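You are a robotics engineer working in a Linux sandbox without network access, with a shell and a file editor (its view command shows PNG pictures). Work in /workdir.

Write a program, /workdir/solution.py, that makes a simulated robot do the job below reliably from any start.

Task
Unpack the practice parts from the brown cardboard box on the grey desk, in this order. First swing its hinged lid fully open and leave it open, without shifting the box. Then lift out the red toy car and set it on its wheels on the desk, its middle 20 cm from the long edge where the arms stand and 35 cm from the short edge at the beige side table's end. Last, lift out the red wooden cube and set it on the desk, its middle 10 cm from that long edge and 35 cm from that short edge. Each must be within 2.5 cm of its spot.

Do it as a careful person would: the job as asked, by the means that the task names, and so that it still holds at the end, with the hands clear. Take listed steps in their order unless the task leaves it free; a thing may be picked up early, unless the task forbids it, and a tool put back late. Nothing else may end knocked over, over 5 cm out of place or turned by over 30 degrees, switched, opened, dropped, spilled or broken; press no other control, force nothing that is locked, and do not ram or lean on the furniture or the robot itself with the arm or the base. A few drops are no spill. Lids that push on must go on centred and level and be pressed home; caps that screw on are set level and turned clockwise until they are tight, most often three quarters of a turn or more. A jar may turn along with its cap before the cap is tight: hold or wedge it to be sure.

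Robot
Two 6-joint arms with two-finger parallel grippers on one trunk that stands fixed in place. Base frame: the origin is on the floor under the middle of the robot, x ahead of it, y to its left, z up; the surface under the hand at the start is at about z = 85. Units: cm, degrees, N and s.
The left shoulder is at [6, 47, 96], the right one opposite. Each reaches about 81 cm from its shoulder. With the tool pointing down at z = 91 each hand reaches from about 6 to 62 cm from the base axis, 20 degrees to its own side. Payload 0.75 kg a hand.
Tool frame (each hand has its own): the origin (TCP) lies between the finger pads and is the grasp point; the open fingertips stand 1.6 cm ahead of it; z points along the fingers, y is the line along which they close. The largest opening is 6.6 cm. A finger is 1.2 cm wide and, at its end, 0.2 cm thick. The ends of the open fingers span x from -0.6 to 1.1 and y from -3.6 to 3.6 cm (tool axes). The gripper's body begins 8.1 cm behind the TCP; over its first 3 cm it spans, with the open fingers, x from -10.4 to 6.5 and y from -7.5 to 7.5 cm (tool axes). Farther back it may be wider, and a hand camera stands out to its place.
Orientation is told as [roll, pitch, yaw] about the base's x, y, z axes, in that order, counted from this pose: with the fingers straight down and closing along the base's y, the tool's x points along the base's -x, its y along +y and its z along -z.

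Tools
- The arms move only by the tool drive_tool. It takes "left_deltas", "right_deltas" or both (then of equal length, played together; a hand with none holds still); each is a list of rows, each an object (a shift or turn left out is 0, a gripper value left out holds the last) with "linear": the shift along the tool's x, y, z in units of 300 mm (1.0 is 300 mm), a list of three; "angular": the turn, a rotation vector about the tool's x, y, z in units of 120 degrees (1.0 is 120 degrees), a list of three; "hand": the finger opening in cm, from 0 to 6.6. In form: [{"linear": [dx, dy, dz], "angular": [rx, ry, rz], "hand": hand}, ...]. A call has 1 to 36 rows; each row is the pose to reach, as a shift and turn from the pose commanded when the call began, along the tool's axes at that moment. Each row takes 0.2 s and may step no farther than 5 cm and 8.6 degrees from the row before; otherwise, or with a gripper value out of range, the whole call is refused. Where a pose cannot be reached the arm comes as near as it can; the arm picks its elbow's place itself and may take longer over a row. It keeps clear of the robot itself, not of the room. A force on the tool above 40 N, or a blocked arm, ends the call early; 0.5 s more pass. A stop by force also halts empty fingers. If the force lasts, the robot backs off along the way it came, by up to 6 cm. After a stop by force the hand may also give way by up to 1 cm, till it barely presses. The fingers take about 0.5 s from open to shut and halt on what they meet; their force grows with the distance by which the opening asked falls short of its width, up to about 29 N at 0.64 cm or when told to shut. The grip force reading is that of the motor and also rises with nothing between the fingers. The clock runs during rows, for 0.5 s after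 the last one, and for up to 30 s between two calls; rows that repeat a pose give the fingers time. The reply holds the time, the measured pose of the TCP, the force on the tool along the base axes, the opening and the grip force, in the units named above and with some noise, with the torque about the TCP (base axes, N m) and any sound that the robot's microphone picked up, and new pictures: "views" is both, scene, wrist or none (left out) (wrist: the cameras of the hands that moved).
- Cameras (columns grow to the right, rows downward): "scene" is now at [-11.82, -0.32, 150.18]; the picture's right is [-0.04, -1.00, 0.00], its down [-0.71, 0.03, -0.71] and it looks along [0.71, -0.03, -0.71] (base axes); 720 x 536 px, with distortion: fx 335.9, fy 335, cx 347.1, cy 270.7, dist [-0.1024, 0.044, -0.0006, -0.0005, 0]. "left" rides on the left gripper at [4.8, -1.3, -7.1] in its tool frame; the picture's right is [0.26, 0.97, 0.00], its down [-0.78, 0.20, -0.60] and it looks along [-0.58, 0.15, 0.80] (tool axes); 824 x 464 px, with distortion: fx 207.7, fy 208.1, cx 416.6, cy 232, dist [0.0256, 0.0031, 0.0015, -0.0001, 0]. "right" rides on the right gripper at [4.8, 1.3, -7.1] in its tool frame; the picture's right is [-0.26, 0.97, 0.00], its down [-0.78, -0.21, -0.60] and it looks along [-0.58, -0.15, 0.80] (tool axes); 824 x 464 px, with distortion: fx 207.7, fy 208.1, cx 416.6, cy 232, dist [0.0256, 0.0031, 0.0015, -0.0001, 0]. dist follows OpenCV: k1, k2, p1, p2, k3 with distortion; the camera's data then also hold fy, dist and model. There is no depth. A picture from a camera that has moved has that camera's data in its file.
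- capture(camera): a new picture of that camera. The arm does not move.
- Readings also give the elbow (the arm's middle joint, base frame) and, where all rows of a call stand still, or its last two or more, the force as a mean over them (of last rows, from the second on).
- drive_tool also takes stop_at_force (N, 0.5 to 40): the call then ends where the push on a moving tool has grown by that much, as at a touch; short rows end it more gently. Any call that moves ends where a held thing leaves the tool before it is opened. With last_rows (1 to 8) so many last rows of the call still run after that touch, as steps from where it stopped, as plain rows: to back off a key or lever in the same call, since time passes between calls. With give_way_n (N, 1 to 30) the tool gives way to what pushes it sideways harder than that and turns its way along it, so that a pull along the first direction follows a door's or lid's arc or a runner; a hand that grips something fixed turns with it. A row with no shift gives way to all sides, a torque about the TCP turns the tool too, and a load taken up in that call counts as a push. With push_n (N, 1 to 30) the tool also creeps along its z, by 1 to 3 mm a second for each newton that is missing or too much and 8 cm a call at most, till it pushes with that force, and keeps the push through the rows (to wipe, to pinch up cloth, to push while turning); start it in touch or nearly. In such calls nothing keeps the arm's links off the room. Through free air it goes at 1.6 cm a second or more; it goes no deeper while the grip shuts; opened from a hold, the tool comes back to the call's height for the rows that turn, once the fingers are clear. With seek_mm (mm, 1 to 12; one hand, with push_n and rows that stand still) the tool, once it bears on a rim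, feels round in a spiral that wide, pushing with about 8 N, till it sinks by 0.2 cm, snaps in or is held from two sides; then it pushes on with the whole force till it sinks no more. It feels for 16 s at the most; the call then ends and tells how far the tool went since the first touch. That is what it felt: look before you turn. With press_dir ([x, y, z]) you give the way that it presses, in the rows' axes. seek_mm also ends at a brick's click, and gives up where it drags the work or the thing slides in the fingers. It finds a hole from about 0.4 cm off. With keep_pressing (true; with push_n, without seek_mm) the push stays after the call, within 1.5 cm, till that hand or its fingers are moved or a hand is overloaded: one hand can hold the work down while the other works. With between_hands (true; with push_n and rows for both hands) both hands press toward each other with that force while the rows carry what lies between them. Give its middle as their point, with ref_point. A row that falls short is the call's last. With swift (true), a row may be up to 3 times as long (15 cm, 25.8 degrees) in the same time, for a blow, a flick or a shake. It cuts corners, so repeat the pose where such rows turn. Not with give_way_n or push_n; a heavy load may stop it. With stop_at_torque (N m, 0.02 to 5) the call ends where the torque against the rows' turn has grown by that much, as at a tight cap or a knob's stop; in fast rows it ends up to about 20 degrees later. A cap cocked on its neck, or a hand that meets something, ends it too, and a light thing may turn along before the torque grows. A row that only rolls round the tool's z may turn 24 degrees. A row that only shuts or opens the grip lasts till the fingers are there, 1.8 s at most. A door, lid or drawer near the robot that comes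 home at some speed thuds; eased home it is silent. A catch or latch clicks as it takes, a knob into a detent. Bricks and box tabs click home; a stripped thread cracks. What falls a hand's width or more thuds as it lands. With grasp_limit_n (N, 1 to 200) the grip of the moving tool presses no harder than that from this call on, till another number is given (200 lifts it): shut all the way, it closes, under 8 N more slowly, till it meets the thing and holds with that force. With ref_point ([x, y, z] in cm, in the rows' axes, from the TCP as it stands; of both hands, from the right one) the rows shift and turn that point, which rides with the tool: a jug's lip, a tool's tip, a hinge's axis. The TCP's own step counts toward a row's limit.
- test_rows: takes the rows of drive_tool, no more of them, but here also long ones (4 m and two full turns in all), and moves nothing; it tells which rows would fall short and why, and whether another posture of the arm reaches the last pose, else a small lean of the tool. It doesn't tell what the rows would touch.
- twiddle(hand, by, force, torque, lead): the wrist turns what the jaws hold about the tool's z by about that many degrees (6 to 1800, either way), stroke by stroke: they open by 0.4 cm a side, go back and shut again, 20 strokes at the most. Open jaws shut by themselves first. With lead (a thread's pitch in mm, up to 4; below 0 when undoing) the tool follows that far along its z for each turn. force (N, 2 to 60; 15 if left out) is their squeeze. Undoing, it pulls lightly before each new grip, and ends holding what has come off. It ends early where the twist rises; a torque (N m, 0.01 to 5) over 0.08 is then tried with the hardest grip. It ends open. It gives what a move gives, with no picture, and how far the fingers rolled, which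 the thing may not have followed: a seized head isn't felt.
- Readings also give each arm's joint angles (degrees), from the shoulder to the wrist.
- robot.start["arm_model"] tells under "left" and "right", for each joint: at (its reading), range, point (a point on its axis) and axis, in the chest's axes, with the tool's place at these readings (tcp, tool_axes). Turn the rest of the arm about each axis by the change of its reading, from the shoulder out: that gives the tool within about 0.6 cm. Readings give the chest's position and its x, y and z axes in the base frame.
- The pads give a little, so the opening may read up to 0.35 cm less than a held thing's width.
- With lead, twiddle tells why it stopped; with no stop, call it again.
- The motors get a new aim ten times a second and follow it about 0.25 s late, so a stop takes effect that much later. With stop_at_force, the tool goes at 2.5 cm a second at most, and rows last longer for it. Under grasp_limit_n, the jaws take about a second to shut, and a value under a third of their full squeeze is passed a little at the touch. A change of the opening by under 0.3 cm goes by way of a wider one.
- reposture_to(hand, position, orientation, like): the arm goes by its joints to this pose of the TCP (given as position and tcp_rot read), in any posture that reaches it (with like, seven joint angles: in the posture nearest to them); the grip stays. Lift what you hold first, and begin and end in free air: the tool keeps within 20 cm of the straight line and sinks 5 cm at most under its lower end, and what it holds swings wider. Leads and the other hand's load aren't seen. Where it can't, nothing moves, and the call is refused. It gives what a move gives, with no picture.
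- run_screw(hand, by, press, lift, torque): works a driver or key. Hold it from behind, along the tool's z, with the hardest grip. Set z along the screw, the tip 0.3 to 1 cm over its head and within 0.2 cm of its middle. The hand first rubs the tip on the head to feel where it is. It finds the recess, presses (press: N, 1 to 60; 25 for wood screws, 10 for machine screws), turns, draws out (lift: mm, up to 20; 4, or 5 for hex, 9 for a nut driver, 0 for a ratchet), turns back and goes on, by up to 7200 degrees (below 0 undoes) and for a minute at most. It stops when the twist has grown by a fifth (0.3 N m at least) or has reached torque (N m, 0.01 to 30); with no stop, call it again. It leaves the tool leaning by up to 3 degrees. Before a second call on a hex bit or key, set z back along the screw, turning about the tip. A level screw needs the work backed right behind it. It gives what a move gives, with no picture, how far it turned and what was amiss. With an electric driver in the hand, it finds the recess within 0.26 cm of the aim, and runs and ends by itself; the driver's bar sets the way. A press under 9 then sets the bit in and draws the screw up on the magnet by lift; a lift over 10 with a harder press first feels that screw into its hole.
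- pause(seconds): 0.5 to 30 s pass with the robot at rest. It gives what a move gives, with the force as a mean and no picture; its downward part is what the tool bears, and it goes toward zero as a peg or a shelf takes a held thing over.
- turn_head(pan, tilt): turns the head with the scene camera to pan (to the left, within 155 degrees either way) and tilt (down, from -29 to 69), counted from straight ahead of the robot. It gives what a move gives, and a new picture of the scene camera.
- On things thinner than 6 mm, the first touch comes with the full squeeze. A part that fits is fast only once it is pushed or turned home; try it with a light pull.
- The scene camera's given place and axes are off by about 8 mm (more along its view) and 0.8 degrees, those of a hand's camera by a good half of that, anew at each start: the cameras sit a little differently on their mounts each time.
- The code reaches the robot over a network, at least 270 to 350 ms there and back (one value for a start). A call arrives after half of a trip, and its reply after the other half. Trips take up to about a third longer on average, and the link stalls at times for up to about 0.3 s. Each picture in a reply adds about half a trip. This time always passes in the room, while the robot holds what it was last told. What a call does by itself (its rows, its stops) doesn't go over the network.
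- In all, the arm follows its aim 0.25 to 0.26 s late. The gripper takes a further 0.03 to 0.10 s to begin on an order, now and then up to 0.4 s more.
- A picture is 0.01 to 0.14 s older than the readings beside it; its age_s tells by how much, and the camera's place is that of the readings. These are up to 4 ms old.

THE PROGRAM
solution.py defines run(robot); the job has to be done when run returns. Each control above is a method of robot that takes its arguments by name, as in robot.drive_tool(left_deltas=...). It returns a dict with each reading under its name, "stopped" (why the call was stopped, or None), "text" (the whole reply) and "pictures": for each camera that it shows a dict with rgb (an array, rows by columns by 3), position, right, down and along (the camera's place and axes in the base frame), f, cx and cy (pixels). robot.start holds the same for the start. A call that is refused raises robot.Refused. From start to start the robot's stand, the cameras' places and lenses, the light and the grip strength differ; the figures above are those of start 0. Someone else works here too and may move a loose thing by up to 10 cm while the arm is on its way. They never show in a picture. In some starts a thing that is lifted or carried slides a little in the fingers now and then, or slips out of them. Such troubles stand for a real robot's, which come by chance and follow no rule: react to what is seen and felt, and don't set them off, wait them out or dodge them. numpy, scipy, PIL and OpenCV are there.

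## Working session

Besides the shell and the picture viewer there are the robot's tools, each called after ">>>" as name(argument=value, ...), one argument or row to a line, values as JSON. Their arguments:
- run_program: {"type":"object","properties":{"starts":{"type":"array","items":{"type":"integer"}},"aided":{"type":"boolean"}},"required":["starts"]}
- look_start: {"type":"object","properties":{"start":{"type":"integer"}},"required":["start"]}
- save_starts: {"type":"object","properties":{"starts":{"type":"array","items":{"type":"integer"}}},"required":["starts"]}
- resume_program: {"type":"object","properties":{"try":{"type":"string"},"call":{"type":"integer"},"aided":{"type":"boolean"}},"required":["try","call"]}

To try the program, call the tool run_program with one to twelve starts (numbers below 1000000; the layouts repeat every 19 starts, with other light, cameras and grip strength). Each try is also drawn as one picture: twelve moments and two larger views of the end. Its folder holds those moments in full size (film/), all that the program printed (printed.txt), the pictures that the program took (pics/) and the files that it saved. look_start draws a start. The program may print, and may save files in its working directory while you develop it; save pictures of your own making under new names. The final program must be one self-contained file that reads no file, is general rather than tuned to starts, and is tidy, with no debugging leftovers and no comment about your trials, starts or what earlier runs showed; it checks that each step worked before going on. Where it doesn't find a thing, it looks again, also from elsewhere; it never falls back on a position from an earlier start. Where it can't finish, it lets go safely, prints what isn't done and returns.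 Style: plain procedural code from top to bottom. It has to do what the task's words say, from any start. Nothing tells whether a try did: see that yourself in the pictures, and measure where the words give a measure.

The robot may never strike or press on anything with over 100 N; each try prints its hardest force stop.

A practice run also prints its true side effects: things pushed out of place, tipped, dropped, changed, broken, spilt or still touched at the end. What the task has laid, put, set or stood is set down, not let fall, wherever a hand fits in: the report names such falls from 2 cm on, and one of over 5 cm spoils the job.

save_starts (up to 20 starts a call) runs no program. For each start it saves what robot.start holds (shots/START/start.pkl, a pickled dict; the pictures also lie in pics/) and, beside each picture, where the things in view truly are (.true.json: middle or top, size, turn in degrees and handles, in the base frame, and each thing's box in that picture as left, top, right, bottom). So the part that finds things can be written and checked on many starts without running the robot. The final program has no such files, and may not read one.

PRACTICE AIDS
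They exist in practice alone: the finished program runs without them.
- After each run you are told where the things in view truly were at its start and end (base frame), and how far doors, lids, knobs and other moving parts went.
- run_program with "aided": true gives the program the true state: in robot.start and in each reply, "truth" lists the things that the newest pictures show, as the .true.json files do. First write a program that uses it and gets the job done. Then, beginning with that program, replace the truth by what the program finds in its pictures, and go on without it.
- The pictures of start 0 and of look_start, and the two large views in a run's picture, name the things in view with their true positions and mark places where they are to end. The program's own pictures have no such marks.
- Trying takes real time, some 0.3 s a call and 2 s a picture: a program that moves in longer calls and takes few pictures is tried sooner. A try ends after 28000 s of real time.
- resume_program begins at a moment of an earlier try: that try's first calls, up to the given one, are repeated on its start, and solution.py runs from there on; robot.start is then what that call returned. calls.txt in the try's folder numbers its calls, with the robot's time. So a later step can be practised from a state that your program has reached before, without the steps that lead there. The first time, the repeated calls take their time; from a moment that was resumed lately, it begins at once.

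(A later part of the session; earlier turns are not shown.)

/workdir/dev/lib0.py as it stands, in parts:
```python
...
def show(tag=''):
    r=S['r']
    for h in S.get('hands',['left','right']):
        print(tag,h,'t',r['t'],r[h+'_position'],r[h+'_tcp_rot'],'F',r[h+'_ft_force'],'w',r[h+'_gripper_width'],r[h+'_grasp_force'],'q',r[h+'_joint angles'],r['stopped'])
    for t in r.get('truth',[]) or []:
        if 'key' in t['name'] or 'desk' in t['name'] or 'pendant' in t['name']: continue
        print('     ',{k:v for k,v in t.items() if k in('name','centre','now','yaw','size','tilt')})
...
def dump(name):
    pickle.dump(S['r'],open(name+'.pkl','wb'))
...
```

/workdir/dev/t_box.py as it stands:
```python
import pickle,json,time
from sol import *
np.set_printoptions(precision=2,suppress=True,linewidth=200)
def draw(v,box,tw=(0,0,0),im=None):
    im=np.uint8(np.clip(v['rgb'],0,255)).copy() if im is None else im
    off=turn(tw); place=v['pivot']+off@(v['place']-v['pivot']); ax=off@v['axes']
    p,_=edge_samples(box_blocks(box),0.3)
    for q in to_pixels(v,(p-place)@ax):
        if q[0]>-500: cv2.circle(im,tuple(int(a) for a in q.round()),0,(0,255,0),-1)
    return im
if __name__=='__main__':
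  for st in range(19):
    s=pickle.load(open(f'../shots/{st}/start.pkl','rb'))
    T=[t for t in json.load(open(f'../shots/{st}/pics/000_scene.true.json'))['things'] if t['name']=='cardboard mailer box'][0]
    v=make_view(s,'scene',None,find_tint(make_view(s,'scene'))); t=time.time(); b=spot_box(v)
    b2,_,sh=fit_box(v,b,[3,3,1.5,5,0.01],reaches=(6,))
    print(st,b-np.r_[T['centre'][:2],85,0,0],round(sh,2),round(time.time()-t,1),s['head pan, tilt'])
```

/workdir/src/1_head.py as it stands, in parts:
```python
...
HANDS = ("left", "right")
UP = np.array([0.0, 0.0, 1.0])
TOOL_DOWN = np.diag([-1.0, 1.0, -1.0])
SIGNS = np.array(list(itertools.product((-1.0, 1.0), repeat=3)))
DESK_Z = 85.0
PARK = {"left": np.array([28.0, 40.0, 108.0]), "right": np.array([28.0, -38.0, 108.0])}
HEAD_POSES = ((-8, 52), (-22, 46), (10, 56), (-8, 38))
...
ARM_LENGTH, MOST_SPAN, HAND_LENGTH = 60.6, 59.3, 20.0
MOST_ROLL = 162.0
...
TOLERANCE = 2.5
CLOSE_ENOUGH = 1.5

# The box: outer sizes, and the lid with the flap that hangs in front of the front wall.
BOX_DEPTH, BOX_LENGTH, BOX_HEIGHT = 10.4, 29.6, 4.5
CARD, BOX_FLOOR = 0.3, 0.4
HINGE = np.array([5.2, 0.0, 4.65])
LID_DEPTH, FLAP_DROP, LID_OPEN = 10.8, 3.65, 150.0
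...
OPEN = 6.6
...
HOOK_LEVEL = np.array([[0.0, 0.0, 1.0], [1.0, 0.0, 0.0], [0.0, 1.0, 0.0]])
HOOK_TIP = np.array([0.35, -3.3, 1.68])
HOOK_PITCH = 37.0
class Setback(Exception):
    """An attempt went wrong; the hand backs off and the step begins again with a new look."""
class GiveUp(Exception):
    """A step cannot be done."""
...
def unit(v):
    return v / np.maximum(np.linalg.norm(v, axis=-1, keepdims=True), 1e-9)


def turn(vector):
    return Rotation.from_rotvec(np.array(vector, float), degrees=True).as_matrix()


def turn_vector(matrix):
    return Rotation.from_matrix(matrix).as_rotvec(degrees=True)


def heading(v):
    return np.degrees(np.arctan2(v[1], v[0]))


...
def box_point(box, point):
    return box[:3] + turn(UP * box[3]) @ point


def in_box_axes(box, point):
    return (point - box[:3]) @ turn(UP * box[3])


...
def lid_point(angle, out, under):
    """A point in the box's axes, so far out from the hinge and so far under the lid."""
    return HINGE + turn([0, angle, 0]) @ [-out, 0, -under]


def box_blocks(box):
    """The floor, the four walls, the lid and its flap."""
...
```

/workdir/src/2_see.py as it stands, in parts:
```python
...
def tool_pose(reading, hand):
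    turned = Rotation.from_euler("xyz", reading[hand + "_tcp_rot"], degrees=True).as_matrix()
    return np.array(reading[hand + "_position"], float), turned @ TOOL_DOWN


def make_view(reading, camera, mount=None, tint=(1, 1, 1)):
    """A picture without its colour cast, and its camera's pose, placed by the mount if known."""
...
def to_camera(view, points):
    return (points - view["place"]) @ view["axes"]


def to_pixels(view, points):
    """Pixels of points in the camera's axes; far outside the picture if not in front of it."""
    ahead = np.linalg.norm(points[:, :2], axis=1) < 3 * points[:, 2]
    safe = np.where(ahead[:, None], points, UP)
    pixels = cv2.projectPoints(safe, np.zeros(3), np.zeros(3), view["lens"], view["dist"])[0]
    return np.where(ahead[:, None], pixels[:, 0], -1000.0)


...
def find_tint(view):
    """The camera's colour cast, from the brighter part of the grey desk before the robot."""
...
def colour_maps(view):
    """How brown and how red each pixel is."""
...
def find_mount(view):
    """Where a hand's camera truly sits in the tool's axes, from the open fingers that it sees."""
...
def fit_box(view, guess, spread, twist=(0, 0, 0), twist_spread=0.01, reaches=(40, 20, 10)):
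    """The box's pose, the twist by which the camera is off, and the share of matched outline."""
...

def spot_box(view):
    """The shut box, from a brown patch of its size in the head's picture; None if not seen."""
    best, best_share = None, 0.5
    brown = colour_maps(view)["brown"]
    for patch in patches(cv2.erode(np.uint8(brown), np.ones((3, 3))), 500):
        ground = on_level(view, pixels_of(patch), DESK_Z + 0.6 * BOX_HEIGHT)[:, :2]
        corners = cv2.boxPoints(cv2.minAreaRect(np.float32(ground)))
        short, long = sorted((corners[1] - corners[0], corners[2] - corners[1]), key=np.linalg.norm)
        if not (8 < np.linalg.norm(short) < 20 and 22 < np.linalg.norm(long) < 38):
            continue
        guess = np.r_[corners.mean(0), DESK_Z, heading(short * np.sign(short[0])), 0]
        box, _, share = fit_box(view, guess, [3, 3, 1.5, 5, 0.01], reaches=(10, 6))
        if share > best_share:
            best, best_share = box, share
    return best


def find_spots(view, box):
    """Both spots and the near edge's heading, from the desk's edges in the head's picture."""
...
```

```bash
cd /workdir/dev && sed -i "s/v=make_view(s,'scene'); t=/v=make_view(s,'scene',None,find_tint(make_view(s,'scene'))); t=/" t_box.py && python t_box.py | awk '{gsub(/[\[\]]/," "); s+=$4; q+=$4*$4} END{print NR,"starts, z",s/NR, sqrt(q/NR-s*s/NR/NR)}'
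cat > ../src/4_move.py <<'E'
# ---------------------------------------------------------------- moving the arms

def arm_at(job, hand, tcp, pointing):
    """The span from shoulder to wrist, the wrist's bend, and the axis that it bends about."""
    to_wrist = tcp - HAND_LENGTH * pointing - job["shoulder"][hand]
    span = np.linalg.norm(to_wrist)
    droop = np.arccos(min(span / ARM_LENGTH, 1.0))
    under = unit(np.cross(np.cross(UP, to_wrist), to_wrist))
    forearm = np.cos(droop) * to_wrist / span + np.sin(droop) * under
    return span, np.degrees(np.arccos(forearm @ pointing)), unit(np.cross(forearm, pointing))


def roll_at(job, hand, tcp, tool):
    axis = arm_at(job, hand, tcp, tool[:, 2])[2]
    return np.degrees(np.arctan2(-axis @ tool[:, 0], axis @ tool[:, 1]))


def tool_with_roll(job, hand, tcp, pointing, roll):
    closing = turn(-pointing * roll) @ arm_at(job, hand, tcp, pointing)[2]
    return np.column_stack([np.cross(closing, pointing), closing, pointing])


def strain(job, hand, tcp, tool):
    """0 for an easy pose, growing toward the arm's limits, infinite beyond them."""
    span, bend, _ = arm_at(job, hand, tcp, tool[:, 2])
    roll = abs(roll_at(job, hand, tcp, tool))
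    if not (20 < span < MOST_SPAN and 20 < bend < 115 and roll < MOST_ROLL):
        return np.inf
    return (max(0.0, span - 54) / 5) ** 2 + max(0.0, roll - 135) / 30 + max(0.0, 35 - bend) / 15


def path_between(job, hand, start, end, pace):
    """Poses, a row apart, along a straight line on which the wrist keeps within its roll."""
    rolls = [roll_at(job, hand, *pose) for pose in (start, end)]
    poses, effort = [start], [0.0]
    for s in np.linspace(0, 1, 121)[1:]:
        tcp = (1 - s) * start[0] + s * end[0]
        pointing = unit((1 - s) * start[1][:, 2] + s * end[1][:, 2])
        tool = tool_with_roll(job, hand, tcp, pointing, (1 - s) * rolls[0] + s * rolls[1])
        swing = np.linalg.norm(turn_vector(poses[-1][1].T @ tool))
        effort.append(effort[-1] + max(np.linalg.norm(tcp - poses[-1][0]) / pace, swing / 6))
        poses.append((tcp, tool))
    marks = np.linspace(0, effort[-1], int(effort[-1]) + 2)[1:-1]
    return [poses[k] for k in np.searchsorted(effort, marks)] + [end]


def drive(job, hand, rows, **options):
    job["now"] = job["robot"].drive_tool(**{hand + "_deltas": rows}, **options)
    if job["now"]["stopped"]:
        raise Setback(f"the {hand} arm was stopped: {job['now']['stopped']}")


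def move(job, hand, poses, pace=2.5, opening=None, look=False):
    """Move through the poses, counting from the measured one so that the arm's lag is made up."""
    path = [tool_pose(job["now"], hand)]
    for pose in poses:
        path += path_between(job, hand, path[-1], pose, pace)
    path += [path[-1]] * look
    for first in range(1, len(path), 26):
        tcp, tool = path[first - 1]
        rows = [{"linear": ((at - tcp) @ tool / 30).tolist(),
                 "angular": (turn_vector(tool.T @ axes) / 120).tolist()}
                for at, axes in path[first:first + 26]]
        if opening is not None:
            rows[0]["hand"] = float(opening)
        drive(job, hand, rows, **({"views": "wrist"} if look and first + 26 >= len(path) else {}))


def nudge(job, hand, shift, pace=1.0):
    """Shift the hand's aim without turning it."""
    tcp, tool = tool_pose(job["now"], hand)
    move(job, hand, [(tcp + shift, tool)], pace)


def set_fingers(job, hand, opening):
    drive(job, hand, [{"linear": [0, 0, 0], "hand": float(opening)}] * 3)
    return job["now"][hand + "_gripper_width"]


def park(job, hand):
    """Draw the hand back along its fingers, up, and out of the head's view of the work."""
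    tcp, tool = tool_pose(job["now"], hand)
    poses = []
    if tcp[2] < DESK_Z + 18:
        back = tcp + 7 * unit(UP - tool[:, 2]) if tool[2, 2] < -0.7 else tcp - 6 * tool[:, 2]
        poses = [(back, tool), (back + UP * max(0.0, DESK_Z + 17 - back[2]) - 3 * tool[:, 2], tool)]
    if poses or np.linalg.norm(tcp - PARK[hand]) > 3:
        rest = tool_with_roll(job, hand, PARK[hand], -UP, 0)
        move(job, hand, poses + [(PARK[hand], rest)], pace=3.0)


# ---------------------------------------------------------------- looking

def view_of(job, camera):
    return make_view(job["now"], camera, job["mount"].get(camera), job["tint"][camera])


def head_view(job):
    drive(job, "right", [{"linear": [0, 0, 0]}], views="scene")
    return view_of(job, "scene")


def hand_look(job, hand, guess, twist, lid_spread=0.01, level_spread=1.5):
    """The hand's view, set right by the box in it; that box, the twist and the matched share.

    The twist is the turn by which the hand truly differs from its reading.
    """
    view = view_of(job, hand)
    spread = [2, 2, level_spread, 3, lid_spread]
    box, twist, share = max((fit_box(view, guess, spread, twist, 3, reaches)
                             for reaches in ((40, 20, 10), (14, 8))), key=lambda fit: fit[2])
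    if share > 0.5:
        view["place"] = view["pivot"] + turn(twist) @ (view["place"] - view["pivot"])
        view["axes"] = turn(twist) @ view["axes"]
        view["fingers"] = [(view["pivot"] + turn(twist) @ (middle - view["pivot"]),
                            turn(twist) @ axes, half) for middle, axes, half in view["fingers"]]
    return view, box, twist, share


def calibrate(job):
    """Each camera's colour cast, and each hand camera's mount."""
    job["tint"] = {camera: find_tint(make_view(job["now"], camera))
                   for camera in ("scene",) + HANDS}
    fits = {hand: find_mount(make_view(job["now"], hand)) for hand in HANDS}
    for hand, side in zip(HANDS, (1, -1)):
        for x, y in ((34, 42), (36, 22)):
            if fits[hand][1] < 0.85:
                move(job, hand, [(np.array([x, side * y, DESK_Z + 16]), TOOL_DOWN)],
                     opening=OPEN, look=True)
                fits[hand] = max(fits[hand], find_mount(make_view(job["now"], hand)),
                                 key=lambda fit: fit[1])
    job["mount"] = {hand: fit[0] for hand, fit in fits.items()}


def find_box_and_spots(job):
    """Turn the head till it sees the shut box and the desk's corner, and leave it there."""
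    for number, (pan, tilt) in enumerate(HEAD_POSES * 2):
        if number == len(HEAD_POSES):
            for hand in HANDS:
                park(job, hand)
        job["now"] = job["robot"].turn_head(pan=pan, tilt=tilt)
        view = view_of(job, "scene")
        job["box"] = spot_box(view)
        job["spots"] = None if job["box"] is None else find_spots(view, job["box"])
        if job["spots"]:
            return
    raise GiveUp("the box and the desk's corner were not found")


def track_box(job, view):
    """Find the box anew in the head's picture, shut, open or half open."""
    box, spread = job["box"], [3, 3, 0.01, 5, 8]
    if box[4] > 90:
        fit = fit_box(view, np.r_[box[:4], LID_OPEN], spread[:4] + [0.01], reaches=(8, 5))
        if fit[2] > 0.7:
            job["box"] = fit[0]
            return
    shut = spot_box(view, box[2])
    if shut is not None:
        job["box"] = shut
        return
    brown = np.float32(colour_maps(view)["brown"]) - 0.5

    def overlap(pose):
        mask = np.zeros(brown.shape, np.uint8)
        for middle, axes, half in box_blocks(pose):
            corners = to_pixels(view, to_camera(view, middle + (SIGNS * half) @ axes.T))
            cv2.fillConvexPoly(mask, cv2.convexHull(np.int32(corners.round())), 1)
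        return cv2.sumElems(brown * mask)[0]

    shifts, fits = np.arange(-12, 13, 2), []
    for lid in (0, 45, 90, LID_OPEN):
        guess = max((np.r_[box[:4] + [x, y, 0, 0], lid] for x in shifts for y in shifts),
                    key=overlap)
        fits.append(fit_box(view, guess, spread, reaches=(14, 8, 5)))
    box, _, share = max(fits, key=lambda fit: fit[2])
    if share < 0.45:
        raise Setback("the box is not to be made out")
    job["box"] = box


E
cat > ../src/5_lid.py <<'E'
# ---------------------------------------------------------------- the lid

def hook_pose(box, twist, tip, pitch=HOOK_PITCH):
    """The pose to ask for that puts the lower fingertip at a point given in the box's axes."""
    tool = turn(UP * box[3]) @ turn([0, pitch, 0]) @ HOOK_LEVEL
    return box_point(box, tip) - tool @ HOOK_TIP, turn(twist).T @ tool


def hook_tip(job, box, twist):
    tcp, tool = tool_pose(job["now"], "left")
    return in_box_axes(box, tcp + turn(twist) @ tool @ HOOK_TIP)


def lid_hook_pose(box, twist, angle):
    """The hook under the lid at this angle; it slides in from the flap and steepens."""
    out = np.interp(angle, (35, 45, 60), (9.5, 9.0, 8.5))
    under = np.interp(angle, (35, 45, 60, 75, 90, 105), (3.7, 3.5, 2.5, 1.5, 0.5, 0.3))
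    pitch = np.interp(angle, (95, 135, 143), (HOOK_PITCH, 50, 55))
    return hook_pose(box, twist, lid_point(angle, out, under), pitch)


def look_at_box(job, guess, twist, lid_spread=0.01, most_shift=3.0):
    _, box, twist, share = hand_look(job, "left", guess, twist, lid_spread)
    if share < 0.55 or np.linalg.norm(box[:2] - guess[:2]) > most_shift:
        raise Setback("the box is not where it was")
    return box, twist


def hook_the_flap(job):
    """Glide the lower fingertip in under the flap, up to the front wall, watching the gap."""
    box, twist, wall = np.r_[job["box"][:2], DESK_Z, job["box"][3], 0], np.zeros(3), -BOX_DEPTH / 2
    for gap, height, most_shift in ((5.5, 12.0, 6.0), (3.8, 6.0, 3.0)):
        move(job, "left", [hook_pose(box, twist, [wall - gap, 0, height])], opening=OPEN, look=True)
        box, twist = look_at_box(job, box, twist, most_shift=most_shift)
    tool = hook_pose(box, twist, np.zeros(3))[1]
    for gap, height, pace in ((2.4, 2.2, 1.2), (1.1, 0.9, 0.6), (0.3, 0.5, 0.4)) + ((0.05, 0.4, 0.3),) * 4:
        tip = hook_tip(job, box, twist)
        if wall - tip[0] < 0.2 and tip[2] < 0.75:
            return box, twist
        shift = turn(UP * box[3]) @ [wall - gap - tip[0], -tip[1] * (gap > 2), min(0, height - tip[2])]
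        move(job, "left", [(tool_pose(job["now"], "left")[0] + shift, tool)], pace, look=True)
        box, twist = look_at_box(job, box, twist)
    return box, twist


def raise_the_flap(job, box, twist):
    """Lift the hooked flap till the fingertip is over the wall, and see that the lid came along."""
    wall, side = -BOX_DEPTH / 2, hook_tip(job, box, twist)[1]
    tool = tool_pose(job["now"], "left")[1]
    for gap, height in ((0.1, 1.0), (0.15, 1.6), (0.2, 2.4), (0.3, 3.4), (0.35, 4.5), (0.2, 5.6),
                        (-0.1, 6.5)):
        shift = turn(UP * box[3]) @ ([wall - gap, side, height] - hook_tip(job, box, twist))
        move(job, "left", [(tool_pose(job["now"], "left")[0] + shift, tool)], 0.5, look=height > 6)
    looks = [hand_look(job, "left", np.r_[box[:4], lid], twist, 5) for lid in (0, 28)]
    _, box, twist, share = max(looks, key=lambda look: look[3])
    if share < 0.5 or box[4] < 12:
        raise Setback("the lid did not come up")
    return box, twist


def swing_the_lid(job, box, twist):
    """Push the lid over along its arc, and ease it to its stop."""
    angles = np.arange(max(35.0, box[4]), 128, 10)
    move(job, "left", [lid_hook_pose(box, twist, angle) for angle in np.r_[angles, 130]], 1.2,
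         look=True)
    box, twist = look_at_box(job, np.r_[box[:4], 130], twist, 8)
    aim = LID_OPEN - 1
    for _ in range(3):
        move(job, "left", [lid_hook_pose(box, twist, angle) for angle in (136, aim - 6)], 0.8)
        move(job, "left", [lid_hook_pose(box, twist, aim)], 0.4)
        tcp, tool = lid_hook_pose(box, twist, 136)
        move(job, "left", [(tcp - 1.5 * tool[:, 2], tool)], 1.0, look=True)
        box, twist = look_at_box(job, np.r_[box[:4], aim], twist, 8)
        if box[4] > LID_OPEN - 4:
            return
        aim += min(LID_OPEN - 1 - box[4], 5)
    raise Setback("the lid does not go fully open")


def open_lid(job):
    for _ in range(ATTEMPTS):
        try:
            box, twist = raise_the_flap(job, *hook_the_flap(job))
            swing_the_lid(job, box, twist)
            job["box"][4] = LID_OPEN
            return
        except Setback as setback:
            print("Lid:", setback)
            park(job, "left")
            track_box(job, head_view(job))
    raise GiveUp("the lid could not be opened")


E
python - <<'E'
p='../src/2_see.py'; s=open(p).read()
s=s.replace("def spot_box(view):","def spot_box(view, level=None):")
s=s.replace('''        guess = np.r_[corners.mean(0), DESK_Z, heading(short * np.sign(short[0])), 0]
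        box, _, share = fit_box(view, guess, [3, 3, 1.5, 5, 0.01], reaches=(10, 6))
''','''        guess = np.r_[corners.mean(0), level or DESK_Z, heading(short * np.sign(short[0])), 0]
        box, _, share = fit_box(view, guess, [3, 3, 0.01 if level else 1.5, 5, 0.01],
                                reaches=(10, 6))
''').replace("best, best_share = None, 0.5","best, best_share = None, 0.75")
open(p,'w').write(s)
p='../src/1_head.py'; s=open(p).read()
s=s.replace("CLOSE_ENOUGH = 1.5\n","CLOSE_ENOUGH = 1.4\nATTEMPTS = 8\n")
open(p,'w').write(s)
E
cat > ../src/8_run.py <<'E'
def run(robot):
    chest, axes = np.array(robot.start["chest position"]), np.array(robot.start["chest axes"])
    job = {"robot": robot, "now": robot.start,
           "shoulder": {hand: chest + robot.start["arm_model"][hand]["point"][1] @ axes
                        for hand in HANDS}}
    calibrate(job)
    find_box_and_spots(job)
    park(job, "right")
    open_lid(job)
    park(job, "left")
    track_box(job, head_view(job))
E
cat > debug.py <<'E'


# ---- development only
import pickle as _pk, time as _tm, traceback as _tb
np.set_printoptions(precision=2, suppress=True, linewidth=200)
_log = []; _out = []
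def _say(*a):
    _out.append(' '.join(str(x) for x in a))
def _tr(r):
    o = []
    for t in r.get('truth') or []:
        n = t['name']
        if n == 'cardboard mailer box': o.append(f"B{t['centre'][:2]}/{t['yaw']}")
        if n == 'mailer box lid': o.append(f"L{t['now']}")
        if n in ('toy car', 'wooden cube'): o.append(f"{n[-4:]}{t['centre']}/{t['yaw']}/{t['tilt']}")
    return ' '.join(o)
def _wrap(name, show):
    f = globals().get(name)
    if f is None: return
    def g(*a, **k):
        r = f(*a, **k)
        try: _say(name, show(r, *a, **k))
        except Exception as e: _say(name, 'ERR', e)
        return r
    globals()[name] = g
def _drv(r, job, hand, rows, **k):
    n = job['now']; _log.append({k2: v for k2, v in n.items() if k2 != 'text'})
    return f"#{len(_log)-1} t{n['t']} {hand[0]} n{len(rows)} {n[hand+'_position']} {n[hand+'_tcp_rot']} F{n[hand+'_ft_force']} w{n[hand+'_gripper_width']} {_tr(n)}"
_wrap('drive', _drv)
_wrap('hand_look', lambda r, job, hand, *a, **k: f"   box{r[1]} tw{r[2]} sh{r[3]:.2f}" + (f" tip{hook_tip(job, r[1], r[2]) + [5.2, 0, 0]}" if hand == 'left' else ''))
_wrap('find_box_and_spots', lambda r, job: f"{job['box']} {job['spots']}")
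_wrap('track_box', lambda r, job, v: f"{job['box']}")
_wrap('find_things', lambda r, v, b, *a: ' '.join(f"{n}{p[0]} inbox{in_box_axes(b, p[0])} yaw{heading(p[1][:, 0]):.0f} up{p[1][2, 2]:.1f}" for n, p in r.items()))
_wrap('plan_move', lambda r, *a, **k: r and {k2: (np.round(v, 2) if not isinstance(v, (str, tuple)) else (v if isinstance(v, str) else (v[0].round(1), v[1][:, 2].round(2), v[1][:, 1].round(2)))) for k2, v in r.items()})
_run = run
def run(robot):
    t0 = _tm.process_time(); jobs = []
    cal = calibrate
    def spy(job):
        jobs.append(job); return cal(job)
    globals()['calibrate'] = spy
    try:
        _run(robot)
    except Exception:
        print(_tb.format_exc()[-700:])
    finally:
        globals()['calibrate'] = cal
        _say('cpu', _tm.process_time() - t0)
        open('out.txt', 'w').write('\n'.join(_out) + '\n')
        _pk.dump({'log': _log, 'job': {k: v for k, v in jobs[0].items() if k not in ('robot', 'now')}}, open('log.pkl', 'wb'))
        _log.clear(); _out.clear()
E
cat > build.sh <<'E'
#!/bin/bash
cd /workdir; cat src/[1-9]_*.py > solution.py; cp solution.py dev/sol.py
if [ "$1" != final ]; then cat dev/debug.py >> solution.py; fi
E
./build.sh; python - <<'E'
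import pickle
from sol import *
s=pickle.load(open('../shots/0/start.pkl','rb'))
job={'shoulder':{h:np.array(s['chest position'])+s['arm_model'][h]['point'][1]@np.array(s['chest axes']) for h in HANDS}}
for h in HANDS:
    p,R=tool_pose(s,h); r=roll_at(job,h,p,R); print(arm_at(job,h,p,R[:,2])[:2],r,s[h+'_joint angles'],np.abs(tool_with_roll(job,h,p,R[:,2],r)-R).max())
e=hook_pose(np.array([35.5,10,85,0,0]),np.zeros(3),[-10.7,0,12]); P=path_between(job,'left',tool_pose(s,'left'),e,2.5); print(len(P),roll_at(job,'left',*e),strain(job,'left',*e))
E
```

```text
19 starts, z -0.421579 0.579984
(np.float64(48.36322339602147), np.float64(97.8224749454503)) 38.239521423934434 [38.2, -2.1, 0.0, 85.3, 0.0, 97.4, 38.1] 2.220446049250313e-16
(np.float64(57.29901464718297), np.float64(107.64622093030015)) -61.22683928636941 [61.2, 24.0, 0.0, 49.3, 0.0, 107.4, 61.2] 5.551115123125783e-16
18 16.23577073710711 0.0
```

>>> run_program(
  starts=[0,1,2],
  aided=true,
)

```text
start 0: the program ran to its end; ended at 52 s after 21 calls; force stops 0; side effects: none; picture: runs/011_start0/film.png
truly, at the start (base frame, cm): mailer box lid middle [39.4, 15.0, 89.3], turned to -0.0 degrees (shut 0.0, open 150.0); grey desk front strip top [38.5, 25.0, 85.0], turned -90.0 degrees; cardboard mailer box middle [40.5, 15.0, 87.2], turned -90.0 degrees; pendant reset key middle [65.2, 6.6, 89.7], slid to -0.0 (shut 0.0, open 0.2)
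truly, at the end (base frame, cm): mailer box lid middle [51.4, 15.0, 93.1], turned to 149.3 degrees (shut 0.0, open 150.0); toy car middle [40.9, 8.9, 87.0], turned -90.0 degrees; grey desk front strip top [38.5, 25.0, 85.0], turned -90.0 degrees; wooden cube middle [40.9, 22.0, 87.4], turned -90.0 degrees; cardboard mailer box middle [41.0, 15.0, 87.2], turned -90.0 degrees; toy car wheel middle [40.9, 11.5, 86.1], turned to 4.4 degrees (shut 0.0, open 360.0); toy car wheel middle [40.9, 6.2, 86.1], turned to 4.5 degrees (shut 0.0, open 360.0)
truly, parts that move: mailer box lid turns from 0 (shut) to 150 (open) degrees: -0 at the start, -0 to 149.3 on the way, 149.3 at the end; pendant reset key slides from 0 (shut) to 2 (open) mm: -0 at the start, -0 to -0 on the way, -0 at the end; toy car wheel turns from 0 (shut) to 360 (open) degrees: 1.2 at the start, 1.2 to 4.4 on the way, 4.4 at the end; pendant teach switch turns from 0 (shut) to 70 (open) degrees: 0 at the start, 0 to 0 on the way, 0 at the end; emergency stop button slides from 0 (shut) to 4 (open) mm: 0 at the start, 0 to 0 on the way, 0 at the end; laptop space bar slides from 0 (shut) to 2 (open) mm: -0 at the start, -0 to -0 on the way, -0 at the end; toy car wheel turns from 0 (shut) to 360 (open) degrees: 4.4 at the start, 4.4 to 4.4 on the way, 4.4 at the end; toy car wheel turns from 0 (shut) to 360 (open) degrees: 4.5 at the start, 4.5 to 4.5 on the way, 4.5 at the end

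start 1: the program ran to its end; ended at 50 s after 20 calls; force stops 0; side effects: none; picture: runs/011_start1/film.png
truly, at the start (base frame, cm): mailer box lid middle [34.4, 10.0, 89.3], turned to -0.0 degrees (shut 0.0, open 150.0); grey desk front strip top [33.5, 20.0, 85.0], turned -90.0 degrees; cardboard mailer box middle [35.5, 10.0, 87.2], turned -90.0 degrees; pendant reset key middle [60.2, 1.6, 89.7], slid to -0.0 (shut 0.0, open 0.2); teach pendant middle [64.9, 3.7, 88.1], turned -89.0 degrees
truly, at the end (base frame, cm): mailer box lid middle [46.4, 10.0, 93.1], turned to 150.0 degrees (shut 0.0, open 150.0); toy car middle [36.0, 3.8, 87.0], turned -90.0 degrees; grey desk front strip top [33.5, 20.0, 85.0], turned -90.0 degrees; wooden cube middle [35.8, 16.8, 87.4], turned -89.0 degrees; cardboard mailer box middle [35.9, 9.8, 87.2], turned -89.0 degrees; board eraser middle [56.0, 61.5, 86.5], turned -6.0 degrees; toy car wheel middle [35.9, 6.5, 86.1], turned to -0.6 degrees (shut 0.0, open 360.0)
truly, parts that move: mailer box lid turns from 0 (shut) to 150 (open) degrees: -0 at the start, -0 to 150 on the way, 150 at the end; pendant reset key slides from 0 (shut) to 2 (open) mm: -0 at the start, -0 to -0 on the way, -0 at the end; toy car wheel turns from 0 (shut) to 360 (open) degrees: 2.2 at the start, -0.6 to 2.2 on the way, -0.6 at the end; pendant teach switch turns from 0 (shut) to 70 (open) degrees: 0 at the start, 0 to 0 on the way, 0 at the end; emergency stop button slides from 0 (shut) to 4 (open) mm: 0 at the start, 0 to 0 on the way, 0 at the end; laptop space bar slides from 0 (shut) to 2 (open) mm: -0 at the start, -0 to -0 on the way, -0 at the end

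start 2: the program ran to its end; ended at 282 s after 122 calls; force stops 0; side effects: none; picture: runs/011_start2/film.png
truly, at the start (base frame, cm): mailer box lid middle [34.4, 15.0, 89.3], turned to -0.0 degrees (shut 0.0, open 150.0); grey desk front strip top [33.5, 25.0, 85.0], turned -90.0 degrees; cardboard mailer box middle [35.5, 15.0, 87.2], turned -90.0 degrees; pendant reset key middle [60.2, 6.6, 89.7], slid to -0.0 (shut 0.0, open 0.2); teach pendant middle [64.9, 8.7, 88.1], turned -89.0 degrees
truly, at the end (base frame, cm): mailer box lid middle [34.5, 15.0, 89.5], turned to 1.6 degrees (shut 0.0, open 150.0); cardboard mailer box middle [35.6, 15.0, 87.2], turned -90.0 degrees; board eraser middle [56.0, 66.5, 86.5], turned -6.0 degrees
truly, parts that move: mailer box lid turns from 0 (shut) to 150 (open) degrees: -0 at the start, -0 to 1.6 on the way, 1.6 at the end; pendant reset key slides from 0 (shut) to 2 (open) mm: -0 at the start, -0 to -0 on the way, -0 at the end
Lid: the lid did not come up
Lid: the lid did not come up
Lid: the lid did not come up
Lid: the lid did not come up
Lid: the lid did not come up
Lid: the lid did not come up
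Lid: the lid did not come up
Lid: the lid did not come up
Traceback (most recent call last):
  File "solution.py", line 872, in run
    _run(robot)
    ~~~~^^^^^^^
  File "solution.py", line 827, in run
    open_lid(job)
    ~~~~~~~~^^^^^
  File "solution.py", line 816, in open_lid
    raise GiveUp("the lid could not be opened")
<run_path>.GiveUp: the lid could not be opened
```

```bash
cd /workdir/runs && sed 's/^drive //; s/^hand_look //' 011_start0/out.txt | cut -c1-170; echo; sed 's/^drive //; s/^hand_look //' 011_start2/out.txt | cut -c1-170 | head -26
```

```text
find_box_and_spots [39.64 13.99 83.46  0.56  0.  ] {'car': array([ 45.66, -11.59,  83.46]), 'cube': array([ 35.66, -11.8 ,  83.46])}
#0 t5.6 r n11 [28.2, -37.78, 107.63] [0.9, 0.1, 22.3] F[9.8, 5.8, 5.7] w6.61 L-0.0 B[40.5, 15.0]/-90.0
#1 t10.3 l n19 [29.71, 13.5, 101.08] [53.0, -0.7, -89.2] F[1.6, -0.9, 5.1] w6.61 L-0.0 B[40.5, 15.0]/-90.0
   box[40.25 14.   83.28  0.9  -0.  ] tw[-0.51 -1.85 -0.33] sh0.98 tip[-5.87 -0.06 14.13]
#2 t12.8 l n5 [31.92, 13.55, 93.1] [51.8, 0.9, -88.8] F[-1.7, -4.1, 6.5] w6.61 L-0.0 B[40.5, 15.0]/-90.0
   box[40.74 16.29 84.08  1.7   0.  ] tw[-1.06 -3.41 -1.87] sh1.00 tip[-4.18 -2.12  5.35]
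#3 t15.4 l n5 [33.52, 15.68, 89.97] [49.7, 1.1, -86.6] F[-0.2, -5.4, 6.4] w6.61 L-0.0 B[40.5, 15.0]/-90.0
   box[40.71 16.6  84.3   1.31  0.  ] tw[-0.41 -3.39 -1.59] sh0.85 tip[-2.65 -0.37  2.02]
#4 t18.1 l n5 [34.97, 16.2, 88.34] [49.4, 2.0, -86.6] F[-7.2, 10.9, 3.2] w6.61 L-0.0 B[40.5, 15.0]/-90.0
   box[40.5  17.49 84.47  0.97  0.  ] tw[-0.28 -3.63 -1.46] sh0.86 tip[-1.   -0.76  0.23]
#5 t20.2 l n3 [35.67, 16.18, 88.41] [49.5, 1.1, -86.4] F[-6.0, 9.8, 4.1] w6.61 L-0.0 B[40.5, 15.0]/-90.0
   box[40.48 17.61 84.49  0.94 -0.  ] tw[-0.31 -3.6  -1.45] sh0.90 tip[-0.28 -0.97  0.28]
#6 t22.0 l n2 [35.86, 16.16, 88.44] [49.5, 1.2, -86.5] F[-6.6, 10.7, 2.6] w6.61 L-0.0 B[40.5, 15.0]/-90.0
   box[40.49 17.42 84.48  1.06 -0.  ] tw[-0.26 -3.61 -1.53] sh0.87 tip[-0.1  -0.79  0.32]
#7 t23.9 l n2 [35.85, 16.14, 88.44] [49.0, 1.7, -86.6] F[-3.1, 8.7, -2.6] w6.61 L-0.0 B[40.5, 15.0]/-90.0
#8 t25.3 l n3 [35.93, 16.3, 88.96] [49.2, 2.3, -86.2] F[-0.4, 3.3, -8.4] w6.61 L-0.0 B[40.5, 15.0]/-90.0
#9 t27.0 l n4 [35.77, 16.16, 90.46] [49.5, 1.5, -86.7] F[0.8, 2.6, -9.0] w6.61 L7.6 B[40.7, 14.9]/-90.0
#10 t28.4 l n3 [35.63, 16.13, 91.53] [49.7, 0.9, -86.7] F[1.0, 2.1, -10.4] w6.61 L13.2 B[40.8, 14.9]/-90.0
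#11 t29.9 l n3 [35.57, 16.13, 92.61] [49.5, 1.2, -86.4] F[0.6, 2.6, -10.3] w6.61 L18.8 B[40.8, 14.9]/-90.0
#12 t31.3 l n3 [35.58, 16.13, 93.7] [49.4, 1.2, -86.5] F[-1.5, 2.1, -10.6] w6.61 L24.4 B[40.8, 14.9]/-90.0
#13 t33.0 l n4 [36.05, 16.13, 94.62] [49.4, 1.2, -86.5] F[-1.1, 1.3, -10.3] w6.61 L30.1  car[40.9, 8.8, 87.0]/-90.0/0 cube[40.8, 21.9, 87.4]/-90.0/0 B[40.9, 14.9]/-90.0
   box[39.68 19.71 85.91  0.91 -2.5 ] tw[-0.31 -1.6  -1.82] sh0.80 tip[ 0.74 -3.13  5.1 ]
   box[41.09 16.82 84.28  0.57 29.5 ] tw[ 0.22 -5.43 -0.93] sh0.96 tip[-0.38 -0.24  6.68]
#14 t39.8 l n21 [52.77, 16.72, 100.6] [36.9, -1.9, -88.4] F[-15.6, 12.9, -5.7] w6.61 L123.7  car[40.9, 8.9, 87.0]/-90.0/0 B[41.0, 15.0]/-90.0
   box[ 40.64  15.92  84.71  -0.19 124.41] tw[ 0.99 -5.05 -0.63] sh1.00 tip[15.99  1.11 12.43]
#15 t42.1 l n5 [54.19, 15.5, 98.01] [29.9, -1.1, -89.7] F[-17.9, 13.8, -5.4] w6.61 L139.3  car[40.9, 8.9, 87.0]/-90.0/0 B[41.0, 15.0]/-90.0
#16 t43.6 l n3 [54.67, 15.45, 97.2] [29.6, -0.5, -89.4] F[-17.7, 14.0, -4.2] w6.61 L145.7  car[40.9, 8.9, 87.0]/-90.0/0 B[41.0, 15.0]/-90.0
#17 t45.4 l n5 [52.9, 15.63, 98.44] [33.0, 0.1, -89.3] F[18.3, -15.9, 1.7] w6.61 L149.3  car[40.9, 8.9, 87.0]/-90.0/0 B[41.0, 15.0]/-90.0
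   box[ 40.64  15.92  84.71   0.07 147.84] tw[ 1.32 -4.88 -0.9 ] sh0.95 tip[15.89  0.14 10.39]
#18 t50.7 l n19 [27.81, 40.05, 108.29] [-1.0, -2.2, -18.2] F[10.4, -4.1, 6.0] w6.61 L149.3  car[40.9, 8.9, 87.0]/-90.0/0 B[41.0, 15.0]/-90.0
#19 t51.7 r n1 [27.95, -38.0, 107.73] [1.0, -0.1, 22.0] F[3.0, 1.3, 0.5] w6.61 L149.3  car[40.9, 8.9, 87.0]/-90.0/0 cube[40.9, 22.0, 87.4]/-90.0/0 B[41.0, 15.0]/-90.0
track_box [ 40.15  14.01  83.46   1.07 150.  ]
cpu 7.243516851000001

find_box_and_spots [34.38 14.02 83.74 -1.18  0.  ] {'car': array([ 39.47, -10.84,  83.74]), 'cube': array([ 29.47, -10.68,  83.74])}
#0 t5.5 r n12 [28.19, -37.97, 107.82] [0.7, -0.1, 22.4] F[11.6, 5.6, 6.5] w6.61 L-0.0 B[35.5, 15.0]/-90.0
#1 t10.2 l n19 [24.39, 13.81, 101.25] [53.3, -1.1, -91.0] F[2.4, -0.7, 4.3] w6.61 L-0.0 B[35.5, 15.0]/-90.0
   box[34.5  13.36 84.44 -0.19  0.  ] tw[ 1.69 -0.24 -0.73] sh1.00 tip[-5.52  0.82 13.17]
#2 t12.4 l n4 [26.0, 13.08, 94.11] [53.1, -1.1, -89.7] F[-0.9, -2.2, 7.0] w6.61 L-0.0 B[35.5, 15.0]/-90.0
   box[34.53 14.19 84.67 -0.74  0.  ] tw[ 2.37 -1.38 -0.45] sh0.97 tip[-3.87 -0.8   5.78]
#3 t14.9 l n5 [27.59, 13.84, 90.52] [51.5, -2.5, -89.9] F[-1.3, -3.2, 6.7] w6.61 L-0.0 B[35.5, 15.0]/-90.0
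   box[34.36 15.06 84.86 -0.84  0.  ] tw[ 2.32 -2.32 -0.57] sh0.99 tip[-2.15 -0.98  2.  ]
#4 t17.3 l n4 [28.61, 13.89, 89.39] [51.7, -2.3, -90.4] F[-1.7, -0.9, 5.9] w6.61 L-0.0 B[35.5, 15.0]/-90.0
   box[34.35 15.25 84.73 -0.97  0.  ] tw[ 2.56 -1.93 -0.49] sh0.92 tip[-1.13 -1.09  1.01]
#5 t19.5 l n4 [29.45, 14.09, 88.74] [51.7, -1.9, -90.4] F[-3.1, 5.6, 5.6] w6.61 L-0.0 B[35.5, 15.0]/-90.0
   box[34.38 15.11 84.69 -0.76  0.  ] tw[ 2.34 -1.71 -0.67] sh0.95 tip[-0.34 -0.7   0.4 ]
#6 t21.3 l n2 [29.73, 14.04, 88.69] [51.8, -2.4, -90.4] F[-3.9, 4.1, 5.5] w6.61 L-0.0 B[35.5, 15.0]/-90.0
   box[34.37 15.24 84.69 -0.85  0.  ] tw[ 2.35 -1.68 -0.61] sh0.92 tip[-0.03 -0.92  0.35]
#7 t23.2 l n2 [29.67, 14.16, 88.58] [51.4, -1.7, -90.5] F[0.7, 2.4, -3.1] w6.61 L-0.0 B[35.5, 15.0]/-90.0
#8 t24.6 l n3 [29.64, 14.33, 89.27] [51.6, -1.3, -90.0] F[1.8, 2.6, -10.4] w6.61 L-0.0 B[35.5, 15.0]/-90.0
#9 t26.2 l n4 [29.62, 13.99, 90.72] [51.7, -2.1, -90.5] F[0.3, 1.6, -11.6] w6.61 L0.4 B[35.5, 15.0]/-90.0
#10 t27.6 l n3 [29.46, 14.06, 91.75] [51.8, -2.6, -90.3] F[0.3, 1.1, -9.5] w6.61 L0.4 B[35.5, 15.0]/-90.0
#11 t29.0 l n3 [29.38, 14.07, 92.8] [51.7, -2.6, -90.3] F[1.3, 1.4, -10.0] w6.61 L0.4 B[35.5, 15.0]/-90.0
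#12 t30.4 l n3 [29.51, 13.92, 93.94] [52.1, -2.3, -90.5] F[1.5, 1.8, -10.0] w6.61 L0.4 B[35.5, 15.0]/-90.0
#13 t31.9 l n3 [29.78, 14.09, 94.95] [51.5, -2.3, -90.6] F[-1.2, -0.4, -9.1] w6.61 L0.4 B[35.5, 15.0]/-90.0
   box[34.61 13.55 84.79 -0.17 -0.33] tw[ 1.8  -1.4  -0.97] sh1.00 tip[-0.27  0.86  6.51]
   box[34.6  13.72 85.04 -0.78 25.89] tw[ 1.93 -2.28 -0.37] sh0.61 tip[-0.22  0.63  6.25]
#14 t37.8 l n19 [27.69, 40.15, 108.13] [-2.0, -1.5, -17.7] F[-9.2, 2.7, -9.3] w6.61 L0.4 B[35.5, 15.0]/-90.0
#15 t38.8 r n1 [27.94, -38.15, 107.81] [0.8, -0.1, 22.2] F[3.5, 1.5, 0.1] w6.61 L0.4 B[35.5, 15.0]/-90.0
track_box [34.4  13.99 83.74 -1.1   0.  ]
```

```bash
cd /workdir/dev && python - <<'E'
p='../src/5_lid.py'; s=open(p).read()
a=s.index('def hook_the_flap'); b=s.index('def swing_the_lid')
s=s[:a]+'''def move_tip(job, box, twist, tool, tip, pace, look=False):
    shift = turn(UP * box[3]) @ (tip - hook_tip(job, box, twist))
    move(job, "left", [(tool_pose(job["now"], "left")[0] + shift, tool)], pace, look=look)


def hook_the_flap(job):
    """Glide the lower fingertip in under the flap, up to the front wall, watching the gap."""
    box, twist = np.r_[job["box"][:2], DESK_Z, job["box"][3], 0], np.zeros(3)
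    for gap, height, most_shift in ((5.5, 12.0, 6.0), (3.8, 6.0, 3.0)):
        move(job, "left", [hook_pose(box, twist, [FRONT - gap, 0, height])], opening=OPEN,
             look=True)
        box, twist = look_at_box(job, box, twist, most_shift=most_shift)
    tool = hook_pose(box, twist, np.zeros(3))[1]
    for gap, height in ((2.4, 2.4), (1.2, 1.1), (0.4, 0.55), (0, 0.4), (0, 0.4), (0, 0.4)):
        tip = hook_tip(job, box, twist)
        if FRONT - tip[0] < 0.2 and tip[2] < 0.7:
            break
        aim = [FRONT - gap, 0 if gap > 2 else tip[1], min(height, tip[2])]
        move_tip(job, box, twist, tool, aim, max(0.3, gap / 2), look=True)
        box, twist = look_at_box(job, box, twist)
    return box, twist


def raise_the_flap(job, box, twist, deeper):
    """Lift the hooked flap along the arc of its edge, and see that the lid came along."""
    side, tool = hook_tip(job, box, twist)[1], tool_pose(job["now"], "left")[1]
    for height, inward in ((0.9, 0.15), (1.4, 0.15), (2.3, -0.05), (3.4, -0.25), (4.5, -0.3),
                           (5.6, -0.25), (6.7, -0.05)):
        move_tip(job, box, twist, tool, [FRONT + inward + deeper, side, height], 0.5, True)
        hand_look(job, "left", np.r_[box[:4], max(0, height - 1) * 5], twist, 5)
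    looks = [hand_look(job, "left", np.r_[box[:4], lid], twist, 5) for lid in (0, 30)]
    _, box, twist, share = max(looks, key=lambda look: look[3])
    if share < 0.5 or box[4] < 12:
        raise Setback("the lid did not come up")
    return box, twist


'''+s[b:]
s=s.replace('''    for _ in range(ATTEMPTS):
        try:
            box, twist = raise_the_flap(job, *hook_the_flap(job))
            swing_the_lid(job, box, twist)
''','''    misses = 0
    for _ in range(2):
        try:
            box, twist = hook_the_flap(job)
            misses += 1
            box, twist = raise_the_flap(job, box, twist, min(0.15 * (misses - 1), 0.45))
            swing_the_lid(job, box, twist)
''')
open(p,'w').write(s)
p='../src/1_head.py'; s=open(p).read()
s=s.replace("CARD, BOX_FLOOR = 0.3, 0.4\n","CARD, BOX_FLOOR, FRONT = 0.3, 0.4, -BOX_DEPTH / 2\n")
open(p,'w').write(s)
E
./build.sh
cat > lg.sh <<'E'
#!/bin/bash
# compact view of a try's log
sed 's/^drive //; s/^hand_look *//; s/ \[[-0-9., ]*\] F\[[-0-9., ]*\] w6.61//; s/  */ /g; s/ car\[.*B\[/ B[/' /workdir/runs/$1/out.txt | awk '/^box/{printf " %s",$0; next}{printf "\n%s",$0}' | sed 's/tw\[[^]]*\] //g' | cut -c1-${2:-190}; echo
E
chmod +x lg.sh
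```

```text
(no output)
```

>>> run_program(
  starts=[2,4],
  aided=true,
)

```text
start 2: the program ran to its end; ended at 105 s after 35 calls; force stops 0; side effects: none; picture: runs/012_start2/film.png
truly, at the start (base frame, cm): mailer box lid middle [34.4, 15.0, 89.3], turned to -0.0 degrees (shut 0.0, open 150.0); grey desk front strip top [33.5, 25.0, 85.0], turned -90.0 degrees; cardboard mailer box middle [35.5, 15.0, 87.2], turned -90.0 degrees; pendant reset key middle [60.2, 6.6, 89.7], slid to -0.0 (shut 0.0, open 0.2); teach pendant middle [64.9, 8.7, 88.1], turned -89.0 degrees
truly, at the end (base frame, cm): mailer box lid middle [42.3, 14.8, 95.3], turned to 68.1 degrees (shut 0.0, open 150.0); toy car middle [39.6, 8.8, 87.0], turned -91.0 degrees; grey desk front strip top [33.5, 25.0, 85.0], turned -90.0 degrees; wooden cube middle [39.6, 21.8, 87.4], turned -89.0 degrees; cardboard mailer box middle [39.7, 14.8, 87.2], turned -90.0 degrees; toy car wheel middle [39.7, 11.5, 86.1], turned to -9.2 degrees (shut 0.0, open 360.0); toy car wheel middle [39.6, 6.2, 86.1], turned to -3.0 degrees (shut 0.0, open 360.0); board eraser middle [56.0, 66.5, 86.5], turned -6.0 degrees
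truly, parts that move: mailer box lid turns from 0 (shut) to 150 (open) degrees: -0 at the start, -0 to 68.1 on the way, 68.1 at the end; pendant reset key slides from 0 (shut) to 2 (open) mm: -0 at the start, -0 to -0 on the way, -0 at the end; pendant teach switch turns from 0 (shut) to 70 (open) degrees: 0 at the start, 0 to 0 on the way, 0 at the end; emergency stop button slides from 0 (shut) to 4 (open) mm: 0 at the start, 0 to 0 on the way, 0 at the end; laptop space bar slides from 0 (shut) to 2 (open) mm: -0 at the start, -0 to -0 on the way, -0 at the end; toy car wheel turns from 0 (shut) to 360 (open) degrees: -6.6 at the start, -6.6 to -6.6 on the way, -6.6 at the end; toy car wheel turns from 0 (shut) to 360 (open) degrees: -4 at the start, -4 to -4 on the way, -4 at the end; toy car wheel turns from 0 (shut) to 360 (open) degrees: -6.6 at the start, -6.6 to -6.6 on the way, -6.6 at the end
Lid: the box is not where it was
Lid: the lid did not come up
Traceback (most recent call last):
  File "solution.py", line 880, in run
    _run(robot)
    ~~~~^^^^^^^
  File "solution.py", line 835, in run
    open_lid(job)
    ~~~~~~~~^^^^^
  File "solution.py", line 824, in open_lid
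    raise GiveUp("the lid could not be opened")
<run_path>.GiveUp: the lid could not be opened

start 4: the program ran to its end; ended at 100 s after 33 calls; force stops 0; side effects: none; picture: runs/012_start4/film.png
truly, at the start (base frame, cm): mailer box lid middle [34.4, 10.0, 89.3], turned to -0.0 degrees (shut 0.0, open 150.0); grey desk front strip top [33.5, 20.0, 85.0], turned -90.0 degrees; cardboard mailer box middle [35.5, 10.0, 87.2], turned -90.0 degrees; pendant reset key middle [60.2, 1.6, 89.7], slid to -0.0 (shut 0.0, open 0.2); teach pendant middle [64.9, 3.7, 88.1], turned -89.0 degrees
truly, at the end (base frame, cm): mailer box lid middle [35.1, 10.0, 90.9], turned to 14.3 degrees (shut 0.0, open 150.0); cardboard mailer box middle [36.0, 9.9, 87.2], turned -90.0 degrees; board eraser middle [56.0, 61.5, 86.5], turned -6.0 degrees
truly, parts that move: mailer box lid turns from 0 (shut) to 150 (open) degrees: -0 at the start, -0 to 17 on the way, 14.3 at the end; pendant reset key slides from 0 (shut) to 2 (open) mm: -0 at the start, -0 to -0 on the way, -0 at the end; pendant teach switch turns from 0 (shut) to 70 (open) degrees: 0 at the start, 0 to 0 on the way, 0 at the end; emergency stop button slides from 0 (shut) to 4 (open) mm: 0 at the start, 0 to 0 on the way, 0 at the end; laptop space bar slides from 0 (shut) to 2 (open) mm: -0 at the start, -0 to -0 on the way, -0 at the end
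Lid: the box is not where it was
Lid: the lid did not come up
Traceback (most recent call last):
  File "solution.py", line 880, in run
    _run(robot)
    ~~~~^^^^^^^
  File "solution.py", line 835, in run
    open_lid(job)
    ~~~~~~~~^^^^^
  File "solution.py", line 824, in open_lid
    raise GiveUp("the lid could not be opened")
<run_path>.GiveUp: the lid could not be opened
```

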